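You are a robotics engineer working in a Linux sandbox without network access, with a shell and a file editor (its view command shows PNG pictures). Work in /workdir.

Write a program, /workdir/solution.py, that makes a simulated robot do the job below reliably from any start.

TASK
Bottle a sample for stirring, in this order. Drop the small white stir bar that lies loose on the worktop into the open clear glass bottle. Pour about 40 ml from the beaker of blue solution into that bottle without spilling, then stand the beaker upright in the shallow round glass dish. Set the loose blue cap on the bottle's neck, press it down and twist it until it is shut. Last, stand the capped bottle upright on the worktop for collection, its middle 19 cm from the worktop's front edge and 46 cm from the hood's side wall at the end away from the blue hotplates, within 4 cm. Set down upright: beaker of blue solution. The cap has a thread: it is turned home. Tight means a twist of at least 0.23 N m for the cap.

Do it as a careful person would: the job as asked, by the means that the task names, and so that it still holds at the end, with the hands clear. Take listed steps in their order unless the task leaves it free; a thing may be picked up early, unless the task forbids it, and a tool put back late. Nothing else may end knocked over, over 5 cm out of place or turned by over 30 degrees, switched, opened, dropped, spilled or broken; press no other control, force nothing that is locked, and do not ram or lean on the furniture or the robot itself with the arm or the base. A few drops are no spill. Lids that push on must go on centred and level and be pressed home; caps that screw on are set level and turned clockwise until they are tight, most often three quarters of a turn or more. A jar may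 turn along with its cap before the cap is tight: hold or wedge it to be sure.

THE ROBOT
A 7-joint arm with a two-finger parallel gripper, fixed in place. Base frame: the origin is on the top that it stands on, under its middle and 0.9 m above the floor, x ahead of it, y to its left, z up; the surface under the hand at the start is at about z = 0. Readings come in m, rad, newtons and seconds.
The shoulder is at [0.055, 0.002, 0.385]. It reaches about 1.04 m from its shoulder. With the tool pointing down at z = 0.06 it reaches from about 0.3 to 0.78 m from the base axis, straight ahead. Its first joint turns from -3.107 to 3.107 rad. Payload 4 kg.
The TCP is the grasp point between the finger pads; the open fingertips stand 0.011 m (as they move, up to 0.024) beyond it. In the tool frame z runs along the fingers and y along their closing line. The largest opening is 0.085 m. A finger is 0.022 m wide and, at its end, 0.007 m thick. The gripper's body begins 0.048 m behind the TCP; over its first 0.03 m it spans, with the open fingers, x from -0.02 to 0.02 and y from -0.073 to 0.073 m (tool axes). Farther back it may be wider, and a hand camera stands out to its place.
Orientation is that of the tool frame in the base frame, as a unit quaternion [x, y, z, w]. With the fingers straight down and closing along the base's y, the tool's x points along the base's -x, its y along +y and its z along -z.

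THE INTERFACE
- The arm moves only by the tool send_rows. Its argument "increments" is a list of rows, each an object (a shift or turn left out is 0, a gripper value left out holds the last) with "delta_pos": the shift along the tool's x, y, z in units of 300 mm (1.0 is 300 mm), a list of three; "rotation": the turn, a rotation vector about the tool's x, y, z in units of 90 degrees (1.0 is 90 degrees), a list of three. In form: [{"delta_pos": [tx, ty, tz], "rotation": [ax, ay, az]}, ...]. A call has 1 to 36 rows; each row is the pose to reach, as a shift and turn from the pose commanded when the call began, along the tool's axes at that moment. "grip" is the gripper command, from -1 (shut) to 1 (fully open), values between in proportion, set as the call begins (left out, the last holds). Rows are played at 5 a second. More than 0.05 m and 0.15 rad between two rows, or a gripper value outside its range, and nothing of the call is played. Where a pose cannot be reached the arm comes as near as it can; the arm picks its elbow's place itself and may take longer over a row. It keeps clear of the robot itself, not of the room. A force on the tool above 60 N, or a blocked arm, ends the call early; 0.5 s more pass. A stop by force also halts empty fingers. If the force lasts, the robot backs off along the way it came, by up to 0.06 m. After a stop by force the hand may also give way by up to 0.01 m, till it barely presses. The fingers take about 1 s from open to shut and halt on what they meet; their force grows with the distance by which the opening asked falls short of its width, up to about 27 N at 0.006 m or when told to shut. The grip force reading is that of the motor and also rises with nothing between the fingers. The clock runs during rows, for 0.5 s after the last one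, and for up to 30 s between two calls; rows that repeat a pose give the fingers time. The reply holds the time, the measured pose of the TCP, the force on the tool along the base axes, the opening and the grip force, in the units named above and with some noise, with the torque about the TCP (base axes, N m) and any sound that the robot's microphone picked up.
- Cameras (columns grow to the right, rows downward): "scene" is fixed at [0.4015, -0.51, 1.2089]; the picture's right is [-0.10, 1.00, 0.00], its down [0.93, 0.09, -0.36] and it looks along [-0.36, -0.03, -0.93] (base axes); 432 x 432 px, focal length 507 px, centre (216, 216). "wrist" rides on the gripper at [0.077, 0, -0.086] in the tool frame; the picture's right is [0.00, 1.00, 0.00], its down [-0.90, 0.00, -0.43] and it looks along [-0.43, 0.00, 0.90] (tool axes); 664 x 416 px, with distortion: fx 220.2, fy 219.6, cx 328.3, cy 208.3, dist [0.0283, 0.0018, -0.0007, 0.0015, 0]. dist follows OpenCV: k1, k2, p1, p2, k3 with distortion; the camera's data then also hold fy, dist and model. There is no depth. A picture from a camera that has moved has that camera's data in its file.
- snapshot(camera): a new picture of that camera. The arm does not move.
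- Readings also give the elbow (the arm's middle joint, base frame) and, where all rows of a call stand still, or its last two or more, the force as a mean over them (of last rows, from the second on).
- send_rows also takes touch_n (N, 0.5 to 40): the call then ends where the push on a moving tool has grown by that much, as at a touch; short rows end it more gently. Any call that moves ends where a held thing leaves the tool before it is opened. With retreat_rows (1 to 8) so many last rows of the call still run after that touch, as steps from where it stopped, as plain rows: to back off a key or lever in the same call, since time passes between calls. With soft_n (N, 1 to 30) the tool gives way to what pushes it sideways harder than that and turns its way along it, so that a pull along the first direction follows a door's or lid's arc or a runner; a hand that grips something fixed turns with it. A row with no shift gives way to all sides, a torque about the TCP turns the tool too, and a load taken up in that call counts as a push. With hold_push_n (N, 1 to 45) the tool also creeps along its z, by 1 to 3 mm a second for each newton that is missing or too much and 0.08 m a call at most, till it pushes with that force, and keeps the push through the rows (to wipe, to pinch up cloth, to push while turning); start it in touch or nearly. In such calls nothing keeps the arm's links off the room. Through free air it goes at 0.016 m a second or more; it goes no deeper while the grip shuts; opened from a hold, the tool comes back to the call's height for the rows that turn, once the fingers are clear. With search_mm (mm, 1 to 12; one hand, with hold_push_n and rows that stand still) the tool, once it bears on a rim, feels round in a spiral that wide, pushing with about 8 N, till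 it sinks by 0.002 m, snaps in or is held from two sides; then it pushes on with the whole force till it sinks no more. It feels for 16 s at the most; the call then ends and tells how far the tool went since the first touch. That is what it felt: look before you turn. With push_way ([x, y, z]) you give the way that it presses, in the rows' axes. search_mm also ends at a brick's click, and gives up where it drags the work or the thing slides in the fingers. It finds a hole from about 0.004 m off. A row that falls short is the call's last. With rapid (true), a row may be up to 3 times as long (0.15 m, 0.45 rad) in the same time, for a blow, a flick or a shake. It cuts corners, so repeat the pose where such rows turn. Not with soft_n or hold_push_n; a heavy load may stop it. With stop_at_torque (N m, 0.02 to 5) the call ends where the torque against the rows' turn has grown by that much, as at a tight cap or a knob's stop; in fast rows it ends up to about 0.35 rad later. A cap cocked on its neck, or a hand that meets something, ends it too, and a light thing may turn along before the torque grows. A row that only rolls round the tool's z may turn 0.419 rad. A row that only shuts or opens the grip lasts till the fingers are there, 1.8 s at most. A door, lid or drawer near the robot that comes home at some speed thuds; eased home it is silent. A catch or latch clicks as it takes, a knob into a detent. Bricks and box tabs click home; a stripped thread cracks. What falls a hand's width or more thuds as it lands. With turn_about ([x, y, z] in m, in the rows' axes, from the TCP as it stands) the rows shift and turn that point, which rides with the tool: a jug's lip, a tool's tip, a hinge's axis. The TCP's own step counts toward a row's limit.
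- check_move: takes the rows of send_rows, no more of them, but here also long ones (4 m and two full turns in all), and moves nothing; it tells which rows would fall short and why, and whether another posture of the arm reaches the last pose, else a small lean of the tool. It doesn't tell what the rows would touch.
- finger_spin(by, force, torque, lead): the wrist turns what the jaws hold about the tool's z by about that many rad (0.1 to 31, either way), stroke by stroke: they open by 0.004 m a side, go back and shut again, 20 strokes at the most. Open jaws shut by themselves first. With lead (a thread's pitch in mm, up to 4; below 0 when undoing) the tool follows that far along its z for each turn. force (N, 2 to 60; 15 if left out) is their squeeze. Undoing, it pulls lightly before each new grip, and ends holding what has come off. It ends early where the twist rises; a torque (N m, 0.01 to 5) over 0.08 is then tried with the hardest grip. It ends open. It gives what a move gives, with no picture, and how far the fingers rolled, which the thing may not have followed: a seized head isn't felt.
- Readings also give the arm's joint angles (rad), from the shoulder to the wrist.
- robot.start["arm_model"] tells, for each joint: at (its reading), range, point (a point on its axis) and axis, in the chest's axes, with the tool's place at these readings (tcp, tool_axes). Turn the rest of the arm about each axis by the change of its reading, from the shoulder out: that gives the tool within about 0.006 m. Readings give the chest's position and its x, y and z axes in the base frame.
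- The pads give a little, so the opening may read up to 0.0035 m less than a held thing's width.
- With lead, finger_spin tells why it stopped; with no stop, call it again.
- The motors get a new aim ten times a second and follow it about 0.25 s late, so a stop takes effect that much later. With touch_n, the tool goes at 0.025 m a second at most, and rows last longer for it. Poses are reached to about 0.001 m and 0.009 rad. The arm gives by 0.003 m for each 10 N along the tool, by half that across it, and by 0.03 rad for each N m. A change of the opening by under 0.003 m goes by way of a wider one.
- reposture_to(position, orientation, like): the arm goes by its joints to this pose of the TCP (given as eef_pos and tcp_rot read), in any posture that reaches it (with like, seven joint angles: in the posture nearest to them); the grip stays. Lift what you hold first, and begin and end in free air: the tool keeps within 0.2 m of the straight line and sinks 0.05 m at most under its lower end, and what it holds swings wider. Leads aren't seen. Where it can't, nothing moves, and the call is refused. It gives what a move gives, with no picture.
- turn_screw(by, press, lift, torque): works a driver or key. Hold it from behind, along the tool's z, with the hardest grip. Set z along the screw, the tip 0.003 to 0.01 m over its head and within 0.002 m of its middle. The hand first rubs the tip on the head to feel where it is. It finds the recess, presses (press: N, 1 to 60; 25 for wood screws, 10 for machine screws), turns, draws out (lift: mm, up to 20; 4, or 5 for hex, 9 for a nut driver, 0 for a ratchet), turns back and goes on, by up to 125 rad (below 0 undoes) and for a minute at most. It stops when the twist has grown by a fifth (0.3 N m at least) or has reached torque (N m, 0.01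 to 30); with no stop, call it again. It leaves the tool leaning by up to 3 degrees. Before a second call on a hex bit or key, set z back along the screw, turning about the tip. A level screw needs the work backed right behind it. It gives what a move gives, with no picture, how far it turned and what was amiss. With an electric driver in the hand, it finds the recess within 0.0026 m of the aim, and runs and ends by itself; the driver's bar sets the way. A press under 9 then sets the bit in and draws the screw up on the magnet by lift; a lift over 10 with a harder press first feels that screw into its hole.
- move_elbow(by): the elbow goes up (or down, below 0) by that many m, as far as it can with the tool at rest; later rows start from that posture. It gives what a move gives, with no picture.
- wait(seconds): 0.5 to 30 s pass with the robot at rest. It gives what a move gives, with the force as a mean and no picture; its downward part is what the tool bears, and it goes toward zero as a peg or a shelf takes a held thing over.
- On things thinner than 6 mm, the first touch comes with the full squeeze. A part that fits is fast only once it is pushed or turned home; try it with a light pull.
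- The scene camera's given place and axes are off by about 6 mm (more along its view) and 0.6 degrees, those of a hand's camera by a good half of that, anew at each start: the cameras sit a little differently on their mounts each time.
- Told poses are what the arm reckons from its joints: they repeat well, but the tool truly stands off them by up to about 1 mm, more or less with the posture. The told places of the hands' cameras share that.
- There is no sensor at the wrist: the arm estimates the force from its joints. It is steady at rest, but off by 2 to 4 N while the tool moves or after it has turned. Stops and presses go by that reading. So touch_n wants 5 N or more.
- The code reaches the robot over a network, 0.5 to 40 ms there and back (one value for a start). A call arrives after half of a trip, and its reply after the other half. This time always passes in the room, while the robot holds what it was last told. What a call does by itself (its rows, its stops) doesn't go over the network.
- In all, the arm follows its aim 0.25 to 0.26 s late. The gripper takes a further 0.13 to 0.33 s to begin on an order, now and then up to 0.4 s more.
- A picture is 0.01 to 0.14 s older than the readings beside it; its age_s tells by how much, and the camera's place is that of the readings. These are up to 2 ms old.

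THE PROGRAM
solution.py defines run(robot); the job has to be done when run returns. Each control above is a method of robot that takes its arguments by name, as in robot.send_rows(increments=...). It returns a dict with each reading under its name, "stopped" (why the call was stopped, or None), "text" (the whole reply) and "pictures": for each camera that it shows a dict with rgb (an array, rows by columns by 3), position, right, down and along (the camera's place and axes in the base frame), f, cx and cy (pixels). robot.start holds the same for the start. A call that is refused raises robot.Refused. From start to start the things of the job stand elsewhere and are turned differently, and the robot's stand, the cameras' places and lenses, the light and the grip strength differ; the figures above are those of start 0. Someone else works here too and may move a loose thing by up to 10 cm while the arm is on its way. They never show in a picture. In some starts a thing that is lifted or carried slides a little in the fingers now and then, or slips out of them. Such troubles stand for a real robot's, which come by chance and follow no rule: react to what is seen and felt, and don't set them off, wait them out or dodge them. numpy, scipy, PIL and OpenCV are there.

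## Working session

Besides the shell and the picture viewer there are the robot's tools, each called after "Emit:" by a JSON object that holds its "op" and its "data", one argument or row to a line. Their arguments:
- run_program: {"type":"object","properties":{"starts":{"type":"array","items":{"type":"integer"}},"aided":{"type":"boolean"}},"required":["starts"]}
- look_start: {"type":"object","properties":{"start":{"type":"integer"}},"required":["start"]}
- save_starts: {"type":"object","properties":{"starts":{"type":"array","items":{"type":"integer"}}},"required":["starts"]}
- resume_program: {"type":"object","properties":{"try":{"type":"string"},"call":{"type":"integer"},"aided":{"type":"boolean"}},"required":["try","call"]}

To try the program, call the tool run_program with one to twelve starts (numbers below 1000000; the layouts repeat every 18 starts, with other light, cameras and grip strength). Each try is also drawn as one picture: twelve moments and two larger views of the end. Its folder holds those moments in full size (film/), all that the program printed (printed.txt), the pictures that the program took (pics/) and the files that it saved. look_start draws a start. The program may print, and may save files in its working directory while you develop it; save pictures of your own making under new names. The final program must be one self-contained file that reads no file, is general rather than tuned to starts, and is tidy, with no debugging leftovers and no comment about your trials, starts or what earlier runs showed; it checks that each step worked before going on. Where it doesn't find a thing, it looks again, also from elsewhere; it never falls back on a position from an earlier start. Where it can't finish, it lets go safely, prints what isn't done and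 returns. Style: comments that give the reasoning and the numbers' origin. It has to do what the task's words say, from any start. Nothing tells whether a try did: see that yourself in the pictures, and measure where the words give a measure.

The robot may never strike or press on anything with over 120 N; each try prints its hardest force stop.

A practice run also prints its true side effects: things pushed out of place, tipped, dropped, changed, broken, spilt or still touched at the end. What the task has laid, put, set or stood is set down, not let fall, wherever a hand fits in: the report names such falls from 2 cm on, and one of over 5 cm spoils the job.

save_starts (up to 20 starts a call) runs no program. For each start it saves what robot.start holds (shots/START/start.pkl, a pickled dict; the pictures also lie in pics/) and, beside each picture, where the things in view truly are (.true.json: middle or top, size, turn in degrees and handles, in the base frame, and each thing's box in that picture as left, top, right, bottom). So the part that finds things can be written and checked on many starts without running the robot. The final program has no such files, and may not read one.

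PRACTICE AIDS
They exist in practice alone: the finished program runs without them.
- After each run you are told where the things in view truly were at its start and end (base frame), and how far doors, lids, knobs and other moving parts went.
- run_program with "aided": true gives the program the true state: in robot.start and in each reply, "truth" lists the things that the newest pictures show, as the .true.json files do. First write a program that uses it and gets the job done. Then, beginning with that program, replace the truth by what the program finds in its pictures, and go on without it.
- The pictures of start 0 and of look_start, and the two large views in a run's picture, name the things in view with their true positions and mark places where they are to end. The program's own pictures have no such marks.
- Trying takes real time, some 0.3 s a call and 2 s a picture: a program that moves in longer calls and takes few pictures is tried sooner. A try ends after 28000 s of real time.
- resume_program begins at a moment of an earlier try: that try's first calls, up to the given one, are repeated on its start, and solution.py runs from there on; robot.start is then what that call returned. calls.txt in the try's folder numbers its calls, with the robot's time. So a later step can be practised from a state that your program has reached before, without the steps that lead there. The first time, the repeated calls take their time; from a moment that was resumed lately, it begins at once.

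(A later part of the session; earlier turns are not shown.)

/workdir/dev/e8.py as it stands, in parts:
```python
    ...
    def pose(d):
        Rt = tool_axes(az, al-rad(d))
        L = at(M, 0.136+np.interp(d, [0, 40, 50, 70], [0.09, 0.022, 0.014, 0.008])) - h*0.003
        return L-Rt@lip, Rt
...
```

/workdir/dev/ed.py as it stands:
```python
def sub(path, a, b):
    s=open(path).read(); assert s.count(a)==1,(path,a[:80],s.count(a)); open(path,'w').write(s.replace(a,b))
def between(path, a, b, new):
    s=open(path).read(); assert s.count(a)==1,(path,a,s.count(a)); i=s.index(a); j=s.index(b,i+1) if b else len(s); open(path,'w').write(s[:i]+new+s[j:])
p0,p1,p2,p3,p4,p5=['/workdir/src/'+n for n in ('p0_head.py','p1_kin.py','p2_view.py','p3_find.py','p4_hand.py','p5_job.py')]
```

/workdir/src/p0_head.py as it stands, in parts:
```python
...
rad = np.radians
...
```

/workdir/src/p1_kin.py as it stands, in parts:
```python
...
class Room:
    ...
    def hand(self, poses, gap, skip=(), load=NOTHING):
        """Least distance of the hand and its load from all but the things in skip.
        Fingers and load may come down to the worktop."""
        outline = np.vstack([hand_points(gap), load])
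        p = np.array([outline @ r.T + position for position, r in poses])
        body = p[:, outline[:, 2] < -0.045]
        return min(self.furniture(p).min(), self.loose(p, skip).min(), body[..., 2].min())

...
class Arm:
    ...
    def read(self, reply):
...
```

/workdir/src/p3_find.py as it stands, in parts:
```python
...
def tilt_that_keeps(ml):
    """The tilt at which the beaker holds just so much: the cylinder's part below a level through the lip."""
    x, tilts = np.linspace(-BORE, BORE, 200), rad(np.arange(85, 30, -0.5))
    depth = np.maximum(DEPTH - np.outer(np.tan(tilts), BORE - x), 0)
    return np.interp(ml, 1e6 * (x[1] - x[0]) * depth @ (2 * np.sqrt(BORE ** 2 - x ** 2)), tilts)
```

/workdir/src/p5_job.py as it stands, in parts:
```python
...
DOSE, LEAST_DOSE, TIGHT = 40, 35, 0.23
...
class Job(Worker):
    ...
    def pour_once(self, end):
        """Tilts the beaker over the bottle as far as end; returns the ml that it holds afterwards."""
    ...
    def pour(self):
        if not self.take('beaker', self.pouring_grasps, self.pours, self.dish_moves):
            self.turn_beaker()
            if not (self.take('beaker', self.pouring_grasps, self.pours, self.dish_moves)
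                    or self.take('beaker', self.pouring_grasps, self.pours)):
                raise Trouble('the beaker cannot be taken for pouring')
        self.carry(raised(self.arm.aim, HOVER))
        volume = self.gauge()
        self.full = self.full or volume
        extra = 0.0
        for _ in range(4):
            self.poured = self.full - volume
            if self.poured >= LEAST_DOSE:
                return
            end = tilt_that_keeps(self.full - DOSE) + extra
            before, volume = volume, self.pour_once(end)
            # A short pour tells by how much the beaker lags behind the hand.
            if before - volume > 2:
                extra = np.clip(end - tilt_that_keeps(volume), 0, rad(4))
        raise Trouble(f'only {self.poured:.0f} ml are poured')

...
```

View /workdir/view/a.png

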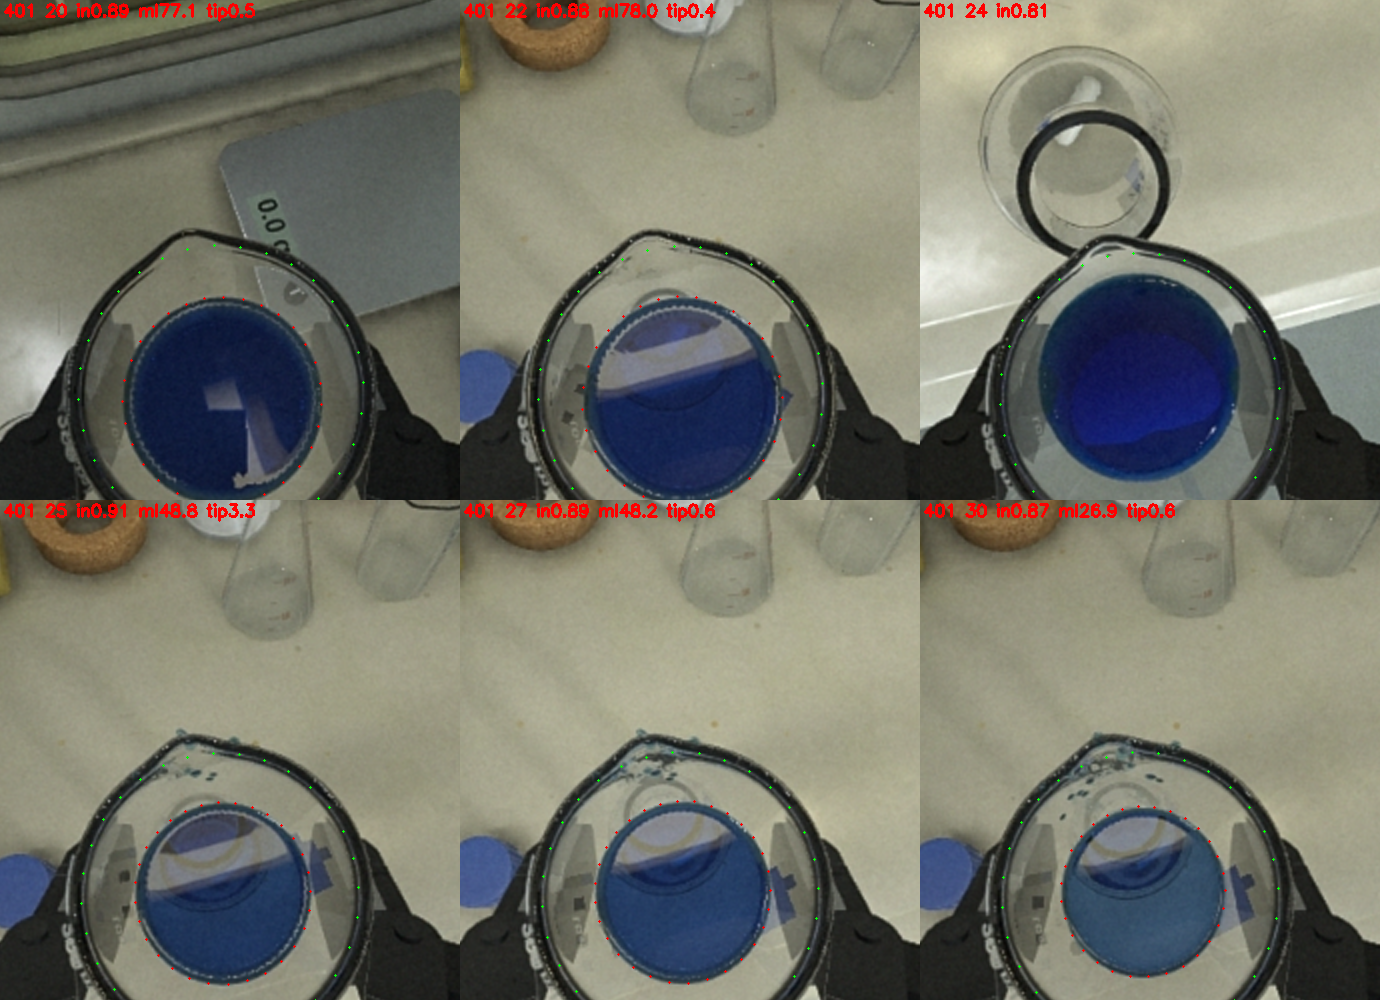

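```bash
cd /workdir; python3 - <<'EOF'
exec(open('/workdir/dev/ed.py').read())
sub(p5,'''            end = tilt_that_keeps(self.full - DOSE) + extra
            before, volume = volume, self.pour_once(end)
            # A short pour tells by how much the beaker lags behind the hand.
            if before - volume > 2:
''','''            end, axis = tilt_that_keeps(self.full - DOSE) + extra, self.hold.pose[1][:, 2]
            before, volume = volume, self.pour_once(end)
            # A short pour tells by how much the beaker lags behind the hand, unless
            # it has turned in the fingers: that is allowed for in the hold already.
            if before - volume > 2 and axis @ self.hold.pose[1][:, 2] > np.cos(rad(1.5)):
''')
EOF
for s in 404 410; do awk '/Next: pour/{f=1} f{print} /Trouble/&&f{exit}' runs/055_start$s/log.txt | sed 's/ q \[.*//; s/the commanded pose is now the measured one//' | grep -v "^CALL\|END plan" | cut -c1-130 | tail -16; echo; done; awk '/rim does not/{f=1} f{print} /no clear way/{exit}' runs/055_start410/log.txt | grep -v "^LOOK\|^CALL" | sed 's/the commanded pose is now the measured one//' | cut -c1-170 | tail -16
```

```text
  129.0 [-0.0531, 0.6604, 0.0644] az-5 l20 gap 0.0551 ff 25.0 F [0.8, 1.1, -4.1] Tz -0.08
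  131.4 [-0.0526, 0.6607, 0.0531] az-5 l20 gap 0.0551 ff 25.3 F [-0.2, -0.3, 1.1] Tz -0.04 stopped in row 9: the force on the tool
  132.3 [-0.0544, 0.66, 0.0557] az-5 l20 gap 0.0551 ff 25.7 F [-0.7, -0.7, -1.1] Tz -0.02
  134.0 [-0.0542, 0.6604, 0.0529] az-5 l20 gap 0.0551 ff 25.6 F [-0.3, 1.0, 0.9] Tz -0.1 stopped in row 6: the force on the tool c
END feel_down 0.001899999999999985 0.0s
  135.3 [-0.0542, 0.6605, 0.053] az-5 l20 gap 0.0847 ff 0.0 F [0.6, 0.3, 0.8] Tz -0.09
  137.8 [-0.0533, 0.6589, 0.215] az-5 l20 gap 0.0847 ff 0.1 F [0.4, 1.2, -0.5] Tz -0.01
END release  0.0s
  138.7 [-0.0538, 0.6588, 0.2148] az-5 l20 gap 0.0847 ff 0.0 F [0.4, 1.2, -0.5] Tz 0.05
  139.8 [-0.0534, 0.6653, 0.2347] az-5 l20 gap 0.0847 ff 0.1 F [0.8, 1.3, -0.7] Tz -0.21
LOOK 20
  141.8 [-0.1231, 0.5957, 0.2343] az-5 l20 gap 0.0847 ff 0.1 F [-0.3, 0.0, 0.6] Tz -0.07
LOOK 21
  143.6 [-0.0525, 0.5957, 0.2354] az-5 l20 gap 0.0847 ff 0.0 F [-0.1, 0.8, -0.2] Tz -0.06
LOOK 22
>> Trouble: the beaker is not where it was.

REPOSTURE [1.426, 1.037, -0.0, 1.089, -0.956, 0.934, 1.758]
  170.3 [-0.04, 0.7323, 0.2149] az150 l45 gap 0.0847 ff 0.0 F [1.1, -2.0, 4.6] Tz 0.09
  171.2 [-0.0403, 0.733, 0.2148] az150 l45 gap 0.0847 ff 0.0 F [0.9, -1.4, 4.2] Tz 0.06
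  171.9 [-0.0402, 0.7331, 0.2152] az150 l45 gap 0.0847 ff 0.2 F [0.9, -1.4, 4.1] Tz 0.0
LOOK 23
END undisturbed True 0.3s
  174.2 [-0.0395, 0.7332, 0.1049] az150 l45 gap 0.0847 ff 0.0 F [2.3, -1.8, 3.5] Tz -0.08
LOOK 24
END sight ([-0.0396, 0.733, 0.077], np.float64(0.91)) 0.1s
END approach  11.2s
  177.6 [-0.0398, 0.7337, 0.0451] az150 l45 gap 0.0847 ff 0.1 F [-2.7, 1.5, 0.2] Tz 0.06
END feel_down 0.00010000000000000286 0.0s
  179.5 [-0.0399, 0.7337, 0.0454] az150 l45 gap 0.0555 ff 31.0 F [-2.4, 1.4, -0.1] Tz 0.01
  182.0 [-0.0398, 0.7335, 0.2146] az150 l45 gap 0.0562 ff 32.1 F [-1.0, -1.3, -2.0] Tz 0.02
LOOK 25
>> Trouble: the beaker's rim does not show where the hand should hold it.

REPOSTURE [1.183, 1.392, -1.075, 0.601, 0.278, 1.256, 1.42]
  256.6 [-0.0369, 0.7307, 0.2147] az169 l45 gap 0.0851 ff 0.0 F [-0.6, 1.1, 0.7] Tz 0.07 q [1.19, 1.384, -1.04, 0.597, 0.243, 1.255, 1.429]
  257.5 [-0.0358, 0.7296, 0.2151] az169 l45 gap 0.0851 ff 0.1 F [-0.2, 1.4, 0.4] Tz -0.02 q [1.185, 1.382, -1.04, 0.606, 0.243, 1.251, 1.428]
  258.2 [-0.0359, 0.7296, 0.215] az169 l45 gap 0.0851 ff 0.2 F [-0.3, 1.4, 0.5] Tz 0.01 q [1.185, 1.382, -1.04, 0.606, 0.243, 1.251, 1.428]
END undisturbed True 0.4s
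  260.6 [-0.0349, 0.7296, 0.1049] az169 l45 gap 0.0851 ff 0.0 F [-0.3, -0.3, 1.6] Tz -0.08 q [1.19, 1.538, -1.011, 0.597, 0.253, 1.147, 1.538]
END sight ([-0.0359, 0.7307, 0.077], np.float64(0.89)) 0.1s
END approach  2.1s
  264.0 [-0.036, 0.73, 0.0449] az169 l45 gap 0.0851 ff 0.0 F [-0.5, 0.7, 1.0] Tz -0.11 q [1.218, 1.641, -1.002, 0.518, 0.253, 1.131, 1.607]
END feel_down -9.999999999999593e-05 0.0s
  266.1 [-0.0359, 0.7298, 0.0451] az169 l45 gap 0.0536 ff 32.1 F [-0.6, 0.8, 1.0] Tz 0.03 q [1.218, 1.639, -1.002, 0.52, 0.253, 1.129, 1.607]
  268.6 [-0.0355, 0.7299, 0.2154] az169 l45 gap 0.0536 ff 31.0 F [-0.3, 1.3, -2.8] Tz 0.03 q [1.182, 1.382, -1.04, 0.609, 0.237, 1.246, 1.435]
END gauge 78.0 0.1s
END plan None 1.4s
END plan None 1.4s
>> Trouble: there is no clear way to the bottle with the beaker.
```

```bash
cd /workdir && wc -l src/*.py && cat src/p0_head.py src/p1_kin.py
```

```text
   99 src/p0_head.py
  350 src/p1_kin.py
   87 src/p2_view.py
  381 src/p3_find.py
  347 src/p4_hand.py
  534 src/p5_job.py
 1798 total
"""Bottles a sample for stirring in a fume hood.

The stir bar goes into the bottle, 40 ml are poured after it, the beaker is stood in the dish, the cap is
screwed on, and the bottle is stood at its place. All is found with the wrist camera, whose mount is first
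calibrated on the glass rims. Each move is checked against a model of arm, hood and glassware, and each
step by picture or touch. If a step fails, the hand is emptied, all is found anew, and the job goes on.

Lengths are in m and angles in rad, in the hood frame (see Worker). The sizes written here are those of
robot, hood and labware; where anything stands is measured each time.
"""
from collections import namedtuple

import cv2
import numpy as np
from scipy import ndimage, optimize
from scipy.spatial import cKDTree
from scipy.spatial.transform import Rotation

UP = np.array([0.0, 0.0, 1.0])
NOTHING = np.zeros((0, 3))
rad = np.radians

# Room to spare along a way. The arm model is true to 6 mm, so nothing under the least margin is taken;
# beyond the wide one, more is no better.
WIDE_MARGIN, GOOD_MARGIN, LEAST_MARGIN = 0.03, 0.02, 0.008
# The wrist camera's place in the tool frame, from the robot's description.
CAMERA = np.array([0.077, 0.0, -0.086])

# The labware's outer sizes as stacks of cylinders (radius, top). Once it wears its cap, the bottle is 'capped'.
BODIES = {'bottle': [(0.035, 0.095), (0.028, 0.105), (0.021, 0.138)],
          'capped': [(0.035, 0.095), (0.028, 0.105), (0.024, 0.146)],
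          'beaker': [(0.031, 0.077)], 'dish': [(0.044, 0.015)], 'cap': [(0.024, 0.027)], 'bar': [(0.017, 0.01)]}


class Trouble(Exception):
    """A step did not go as planned; the text says what was seen or felt."""


def heading(azimuth):
    return np.array([np.cos(azimuth), np.sin(azimuth), 0.0])


def wrap(angle):
    return (angle + np.pi) % (2 * np.pi) - np.pi


def turn(vector):
    return Rotation.from_rotvec(vector).as_matrix()


def at(xy, z):
    return np.array([xy[0], xy[1], z])


def apart(a, b):
    return np.linalg.norm(np.subtract(a[:2], b[:2]))


def azimuth_of(vector):
    return np.arctan2(vector[1], vector[0])


def tool_axes(azimuth, lean=0.0):
    """Tool frame with a level closing line: the camera's side faces the azimuth,
    and the fingers, from pointing straight down, swing that way by lean."""
    h = heading(azimuth)
    z = np.sin(lean) * h - np.cos(lean) * UP
    x = np.cos(lean) * h + np.sin(lean) * UP
    return np.column_stack([x, np.cross(z, x), z])


def compose(a, b):
    """The pose b, given in the frame a; a pose is (position, axes)."""
    return a[0] + a[1] @ b[0], a[1] @ b[1]


def inverse(pose):
    return -pose[1].T @ pose[0], pose[1].T


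def shifted(pose, by):
    return pose[0] + by, pose[1]


def raised(pose, z):
    return at(pose[0], z), pose[1]


def line(start, end, step=0.03, swing=0.12):
    """Rows from one pose (left out) straight to another."""
    (p0, r0), (p1, r1) = start, end
    rot = Rotation.from_matrix(r0.T @ r1).as_rotvec()
    n = int(max(1, np.ceil(np.linalg.norm(p1 - p0) / step), np.ceil(np.linalg.norm(rot) / swing)))
    return [(p0 + (p1 - p0) * k / n, r0 @ turn(rot * k / n)) for k in range(1, n + 1)]


def polyline(poses, step=0.03, swing=0.12):
    return [row for a, b in zip(poses, poses[1:]) for row in line(a, b, step, swing)]


# ---------------------------------------------------------------- the arm and its room

class Kinematics:
    """The arm model of robot.start in the hood frame, for many postures at once."""

    def __init__(self, start, frame):
        model = start['arm_model']
        chest = frame @ np.array(start['chest axes']).T
        origin = frame @ np.array(start['chest position'])
        self.zero = np.array(model['at'])
        self.limits = np.array(model['range'])
        self.points = np.array(model['point']) @ chest.T + origin
        axes = np.array(model['axis']) @ chest.T
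        self.axes = axes / np.linalg.norm(axes, axis=1, keepdims=True)
        self.cross = [np.cross(np.eye(3), a) for a in self.axes]
        self.tcp = chest @ np.array(model['tcp']) + origin
        self.tool = Rotation.from_matrix(chest @ np.array(model['tool_axes']).T).as_matrix()
        self.frame = frame

    def forward(self, q):
        """TCP, tool axes, joint points and joint axes for each row of q."""
        r = np.tile(np.eye(3), (len(q), 1, 1))
        t = np.zeros((len(q), 3))
        points, axes = [], []
        for i, k in enumerate(self.cross):
            points.append(r @ self.points[i] + t)
            axes.append(r @ self.axes[i])
            a = (q[:, i] - self.zero[i])[:, None, None]
            r = r @ (np.eye(3) + np.sin(a) * k + (1 - np.cos(a)) * (k @ k))
            t = points[-1] - r @ self.points[i]
        return r @ self.tcp + t, r @ self.tool, np.stack(points, 1), np.stack(axes, 1)

    def step(self, q, pose, rounds=2):
        """The least joint motion to a pose, which is how send_rows picks its elbow.
        Returns the postures and how far each missed before the last round."""
        for _ in range(rounds):
            p, r, points, axes = self.forward(q)
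            jac = np.concatenate([np.cross(axes, p[:, None] - points), axes], 2)
            error = np.c_[pose[0] - p, Rotation.from_matrix(pose[1] @ r.transpose(0, 2, 1)).as_rotvec()]
            gram = jac.transpose(0, 2, 1) @ jac + 1e-5 * np.eye(6)
            q = q + np.clip((jac @ np.linalg.solve(gram, error[:, :, None]))[:, :, 0], -0.5, 0.5)
        return q, np.linalg.norm(error[:, :3], axis=1)

    def postures(self, pose):
        """Postures that reach a pose, with the elbow swung round the line from shoulder to wrist."""
        _, _, straight, _ = self.forward(np.zeros((1, 7)))
        base = straight[0] @ self.frame
        shoulder = np.array([base[0, 0], base[0, 1], base[1, 2]])
        upper, fore = base[3, 2] - base[1, 2], base[5, 2] - base[3, 2]
        r = self.frame.T @ pose[1]
        way = self.frame.T @ pose[0] - r[:, 2] * np.linalg.norm(self.tcp - self.points[5]) - shoulder
        d = np.linalg.norm(way)
        if not upper - fore + 0.05 < d < upper + fore - 0.001:
            return np.zeros((0, 7))
        n = way / d
        side = np.cross(UP, n) / np.linalg.norm(np.cross(UP, n))
        along = (upper ** 2 - fore ** 2 + d * d) / (2 * d)
        seeds = []
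        for swivel in rad(np.arange(-90, 91, 10)):
            out = np.cos(swivel) * np.cross(n, side) + np.sin(swivel) * side
            elbow = along * n + np.sqrt(upper ** 2 - along ** 2) * out
            q1, q2 = np.arctan2(elbow[1], elbow[0]), np.arccos(elbow[2] / upper)
            f = Rotation.from_euler('ZY', [q1, q2]).inv().apply((way - elbow) / fore)
            q3, q4 = np.arctan2(-f[1], f[0]), np.arccos(np.clip(f[2], -1, 1))
            m = (turn(UP * q1) @ Rotation.from_euler('YZY', [q2, -q3, q4]).as_matrix()).T @ r @ turn(UP * np.pi)
            q5, q6 = -np.arctan2(m[1, 2], m[0, 2]), np.arccos(np.clip(m[2, 2], -1, 1))
            q7 = -np.arctan2(m[2, 1], -m[2, 0])
            seeds.append([q1, q2, q3, q4, q5, q6, q7])
            seeds.append([q1, q2, q3, q4, wrap(q5 + np.pi), -q6, wrap(q7 + np.pi)])
        q, miss = self.step(np.array(seeds), pose, 5)
        return q[(miss < 1e-3) & (self.slack(q) > 0)]

    def slack(self, q):
        """Angle left to the nearest joint limit. A nearly straight elbow moves
        sluggishly, so its last 0.15 rad count as used up."""
        return np.minimum(np.minimum(q - self.limits[:, 0], self.limits[:, 1] - q).min(1), q[:, 3] - 0.15)


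def finger_tip(gap):
    """How far the tips stand beyond the TCP: the fingers swing on links of 57.5 mm,
    from 11 mm when open to 24 mm when shut."""
    return 0.011 + np.sqrt(0.0575 ** 2 - (gap / 2 - 0.0055) ** 2) - 0.044


def hand_points(gap):
    """Points on the outline of fingers, linkage, body, cameras and wrist (tool frame).
    The description gives the fingers and the body's front; the rest is as pictures of the hand show it."""
    tip, half = finger_tip(gap), gap / 2
    knuckle = 0.062 + 0.011 * gap / 0.085
    outline = [(tip, half + 0.007, 0.011), (tip - 0.02, half + 0.009, 0.011),
               (tip - 0.048, half + 0.031, 0.014), (-0.07, knuckle, 0.02), (-0.092, knuckle, 0.02)]
    points = []
    for a, b in zip(outline, outline[1:]):
        for z, y, x in np.linspace(a, b, 4):
            points += [(i * x, j * y, z) for i in (-1, 0, 1) for j in (-1, 1)]
    points += [(i * 0.011, j * half, tip) for i in (-1, 0, 1) for j in (-1, 1)]
    points += [(i * 0.02, y, -0.05) for i in (-1, 0, 1) for y in np.linspace(-0.04, 0.04, 5)]
    ring = np.linspace(0, 2 * np.pi, 16, endpoint=False)
    for z in np.arange(-0.08, -0.32, -0.02):
        r = 0.04 if z > -0.135 else 0.048
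        points += [(r * np.cos(a), r * np.sin(a), z) for a in ring]
    points += [(x, y, z) for x in (0.06, 0.08, 0.098) for y in (-0.02, 0, 0.02) for z in (-0.075, -0.095, -0.115)]
    points += [(x, y, z) for x in (0.05, 0.078) for y in (-0.048, -0.024, 0, 0.024, 0.048) for z in (-0.135, -0.17)]
    return np.array(points)


def box_distance(p, low, high):
    """Below zero inside the box."""
    out = np.maximum(np.array(low) - p, p - np.array(high))
    return np.linalg.norm(np.maximum(out, 0), axis=-1) + np.minimum(out.max(-1), 0)


class Room:
    """What the arm must keep off: the hood, the robot's own stand and the things on the worktop."""

    def __init__(self, frame):
        self.frame = frame
        # Rough values that only keep the first look round clear; the job uses the measured ones.
        self.front, self.wall = -0.175, 1.07
        self.places = {}
        self.clutter = None

    def furniture(self, p):
        """Distances from the stand's plate with its foot, its post and camera head, the sash's rail and handle,
        and two walls. The stand's parts are fixed in the base frame, the hood's to the worktop's front edge."""
        base = p @ self.frame
        return np.array([np.minimum(box_distance(base, (-0.095, -0.135, 0.075), (0.122, 0.217, 0.105)),
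                                    box_distance(base, (-0.12, -0.12, 0), (0.12, 0.12, 0.075))),
                         np.hypot(base[..., 0] + 0.065, base[..., 1] - 0.17) - 0.03,
                         box_distance(base, (-0.1, 0.125, 0.825), (0.005, 0.21, 0.925)),
                         box_distance(p, (self.front + 0.035, -9, 0.775), (self.front + 0.085, 9, 9)),
                         np.hypot(p[..., 0] - self.front + 0.01, p[..., 2] - 0.805) - 0.014,
                         self.wall - p[..., 1], self.front + 0.68 - p[..., 0]])

    def loose(self, p, skip=()):
        d = np.full(p.shape[:-1], 0.06)
        for name, place in self.places.items():
            if name not in skip:
                for radius, top in BODIES[name]:
                    out, over = np.linalg.norm(p[..., :2] - place[:2], axis=-1) - radius, p[..., 2] - top
                    d = np.minimum(d, np.hypot(np.maximum(out, 0), np.maximum(over, 0))
                                   + np.minimum(np.maximum(out, over), 0))
        if self.clutter is not None:
            d = np.minimum(d, self.clutter.query(p, distance_upper_bound=0.06)[0])
        return d

    def hand(self, poses, gap, skip=(), load=NOTHING):
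        """Least distance of the hand and its load from all but the things in skip.
        Fingers and load may come down to the worktop."""
        outline = np.vstack([hand_points(gap), load])
        p = np.array([outline @ r.T + position for position, r in poses])
        body = p[:, outline[:, 2] < -0.045]
        return min(self.furniture(p).min(), self.loose(p, skip).min(), body[..., 2].min())

    def links(self, joints):
        """Least distance of upper arm, forearm and wrist from the room, indexed [obstacle, posture]."""
        # Balls along the links: from joint, to joint, shares of the way, and the link's radius.
        parts = [(1, 3, np.linspace(0.25, 1, 6), 0.052), (3, 3, [0], 0.066), (3, 5, np.linspace(0, 1, 11), 0.05)]
        p = np.stack([joints[:, a] + s * (joints[:, b] - joints[:, a]) for a, b, ss, _ in parts for s in ss], 1)
        radius = np.array([r for _, _, ss, r in parts for _ in ss])
        # Glassware is up to 0.15 m high near the front and 0.26 m at the back.
        over = p[..., 2] - np.where(p[..., 0] > self.front + 0.55, 0.26, 0.15)
        return (np.concatenate([self.furniture(p), [over]]) - radius).min(2)


class Arm:
    """The robot's controls in the hood frame, with every move checked against the room first."""

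    def __init__(self, robot, frame, room):
        self.robot, self.frame, self.room = robot, frame, room
        self.kin = Kinematics(robot.start, frame)
        self.refused, self.blocks = [], 0
        self.read(robot.start)
        self.aim = self.pose

    def read(self, reply):
        self.reply = reply
        self.pose = (self.frame @ np.array(reply['eef_pos']),
                     self.frame @ Rotation.from_quat(reply['tcp_rot']).as_matrix())
        self.q = np.array(reply['joint angles'])
        self.gap = reply['finger_gap']
        self.force = self.frame @ np.array(reply.get('mean force', reply['contact_force']))
        return reply

    def margins(self, q):
        """How far (m) each posture is from the room. Joint limits count too, 0.1 rad as 1 cm."""
        return np.minimum(self.room.links(self.kin.forward(q)[2]).min(0), self.kin.slack(q) / 10)

    def rate(self, q, rows):
        """Least margin of each starting posture along the rows, and the postures at the end.
        The present posture may be left however tight it is, as long as it gets no tighter."""
        least, excused = np.full(len(q), 0.06), np.full(len(q), np.inf)
        if len(q) == 1 and (q == self.q).all():
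            excused = self.margins(self.kin.step(q, self.aim)[0]) - 0.001
        for pose in rows:
            q, miss = self.kin.step(q, pose)
            margin = self.margins(q)
            excused[margin >= GOOD_MARGIN] = np.inf
            margin = np.where(margin >= excused, np.maximum(margin, 2 * LEAST_MARGIN), margin)
            least = np.min([least, margin, np.where(miss < 0.012, 1, -miss)], 0)
            if least.max() < 0:
                break
        return least, q

    def play(self, rows, **options):
        """Sends poses as rows, 36 to a call in units of 0.3 m and 90 degrees; returns why it stopped, or None."""
        for i in range(0, len(rows), 36):
            part = rows[i:i + 36]
            p0, r0 = self.aim
            increments = [{'delta_pos': (r0.T @ (p - p0) / 0.3).tolist(),
                           'rotation': (Rotation.from_matrix(r0.T @ r).as_rotvec() / (np.pi / 2)).tolist()}
                          for p, r in part]
            stopped = self.read(self.robot.send_rows(increments=increments, **options))['stopped']
            self.aim = self.pose if stopped or 'hold_push_n' in options else part[-1]
            if stopped:
                return stopped
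        return None

    def go(self, position, axes=None, step=0.03, swing=0.12, **options):
        target = (np.array(position, float), self.aim[1] if axes is None else axes)
        return self.play(line(self.aim, target, step, swing) + [target], **options)

    def grip(self, gap):
        self.play([self.aim], grip=float(np.clip(2 * gap / 0.085 - 1, -1, 1)))

    def joint_way(self, q0, q1):
        """Margin of the straight way in joint space, along which reposture_to goes."""
        if any(np.abs(np.r_[q0, q1] - way).max() < 0.3 for way in self.refused):
            return -1.0
        n = int(np.abs(q1 - q0).max() / 0.06) + 3
        p, r, joints, _ = self.kin.forward(np.linspace(q0, q1, n))
        chord = np.linspace(p[0], p[-1], 30)
        # The robot refuses a way that strays 0.2 m from the straight line or sinks 0.05 m under its ends.
        stray = np.linalg.norm(p[:, None] - chord, axis=2).min(1).max()
        if stray > 0.18 or p[:, 2].min() < min(p[0, 2], p[-1, 2]) - 0.04:
            return -1.0
        links, poses = self.room.links(joints), list(zip(p, r))
        least = np.r_[links.min(1), self.room.hand(poses, self.gap) - 0.02]
        first = np.r_[links[:, 0], self.room.hand(poses[:1], self.gap) - 0.02]
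        # What is close already may be left, as long as it comes no closer.
        return np.where(least > first - 0.001, np.maximum(least, GOOD_MARGIN + 0.001), least).min()

    def reposture(self, q):
        """False if the robot finds no way there. A way that failed is not asked for again."""
        (position,), (axes,), _, _ = self.kin.forward(q[None])
        way = np.r_[self.q, q]
        try:
            self.read(self.robot.reposture_to(
                position=(self.frame.T @ position).tolist(),
                orientation=Rotation.from_matrix(self.frame.T @ axes).as_quat().tolist(), like=q.tolist()))
        except self.robot.Refused:
            self.refused.append(way)
            return False
        self.aim = self.pose
        if not self.reply['stopped']:
            return True
        self.refused.append(way)
        # Near its own stand the robot halts the arm before anything is touched.
        if "near the robot's body" in self.reply['stopped']:
            return False
        self.blocks += 1
        raise Trouble(f"the arm met something: {self.reply['stopped']}")

    def give_room(self):
        """Within some 3 cm of its post or camera head the robot halts the arm, unless that moves straight away.
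        So from under 4 cm the upper arm is first swung or bowed clear, while the elbow keeps the hand high."""
        postures = self.q + [[swing, bow, 0, -bow, 0, 0, 0] for bow in (0, 0.3) for swing in (0, -0.4, 0.4)]
        clear = self.room.links(self.kin.forward(postures)[2])[1:3].min(0)
        if clear[0] < 0.04:
            for i in np.argsort(-np.minimum(clear, 0.06), kind='stable'):
                if (clear[i] > clear[0] + 0.015 and self.margins(postures)[i] >= GOOD_MARGIN
                        and self.joint_way(self.q, postures[i]) >= GOOD_MARGIN and self.reposture(postures[i])):
                    return

    def route(self, pose, then=()):
        """The best way to a pose in free air from which the rows in then can follow:
        its margin, and the postures to pass by reposture_to (none: straight rows will do)."""
        rows, then = line(self.aim, pose), list(then)
        best = min(self.rate(self.q[None], rows + then)[0][0], self.room.hand(rows, self.gap) - 0.015), []
        if best[0] >= WIDE_MARGIN:
            return best
        goals = self.kin.postures(pose)
        if not len(goals):
            return best
        margins = np.minimum(self.rate(goals, [pose] + then)[0], WIDE_MARGIN)
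        order = [i for i in np.argsort(0.001 * np.abs(goals - self.q).sum(1) - margins) if margins[i] > 0]
        for i in order:
            if margins[i] > best[0] + 0.002:
                margin = min(margins[i], self.joint_way(self.q, goals[i]))
                if margin > best[0] + 0.002:
                    best = margin, [goals[i]]
        if best[0] >= GOOD_MARGIN or not order:
            return best
        for q in self.stretched():
            first = self.joint_way(self.q, q)
            for i in order[:6]:
                if min(first, margins[i]) > best[0] + 0.002:
                    margin = min(first, margins[i], self.joint_way(q, goals[i]))
                    if margin > best[0] + 0.002:
                        best = margin, [q, goals[i]]
        return best

    def stretched(self):
        """Postures over the worktop in which the elbow is low and passes under the sash."""
        return np.vstack([self.kin.postures((np.array([0.02, reach, 0.27]), tool_axes(rad(90), rad(15))))
                          for reach in (0.7, 0.55)])

    def travel(self, pose, then=()):
        """Goes to a pose in free air; False if there is no safe way."""
        for _ in range(6):
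            margin, stops = self.route(pose, then)
            if margin < LEAST_MARGIN:
                break
            if all(self.reposture(q) for q in stops):
                return not self.go(*pose)
            self.give_room()
        return False

    def is_aloft(self, q):
        """Behind the robot and overhead nothing has been seen. There the arm keeps well above the
        tallest glassware and below the camera head, with the hand clear of its own upper arm."""
        (tcp,), _, (joints,), _ = self.kin.forward(q[None])
        heights = np.r_[joints[3:, 2] - 0.15, tcp[2]]
        own = np.linalg.norm(np.linspace(joints[1], joints[3], 6) - tcp, axis=1).min()
        return self.kin.slack(q[None])[0] > 0.1 and 0.35 < heights.min() and heights.max() < 0.75 and own > 0.17

    def leave_corner(self):
        """The arm may begin wedged under the sash or behind the stand's post. A tree of short random joint
        moves is grown until the worktop can be reached, and the way through it is taken with short cuts."""
        goals = self.stretched()
        goals = goals[self.margins(goals) >= WIDE_MARGIN]
        rng, ways = np.random.default_rng(len(self.refused)), [[self.q]]
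        for _ in range(20000):
            aim = self.q + rng.uniform(-2, 2, 7)
            way = ways[np.abs([way[-1][:4] for way in ways] - aim[:4]).sum(1).argmin()]
            q = way[-1] + np.clip(aim - way[-1], -0.5, 0.5) * rng.random(7) * [1, 1, 1, 1, 0.5, 1, 0]
            if self.is_aloft(q) and self.joint_way(way[-1], q) >= LEAST_MARGIN:
                ways.append(way + [q])
                goal = goals[np.abs(goals - q).sum(1).argmin()]
                if self.joint_way(q, goal) >= LEAST_MARGIN:
                    break
        else:
            raise Trouble('the arm finds no way out of its corner')
        left = ways[-1][1:] + [goal]
        while left:
            far = max(i for i, q in enumerate(left) if i == 0 or self.joint_way(self.q, q) >= GOOD_MARGIN)
            if not self.reposture(left[far]):
                return
            left = left[far + 1:]
```

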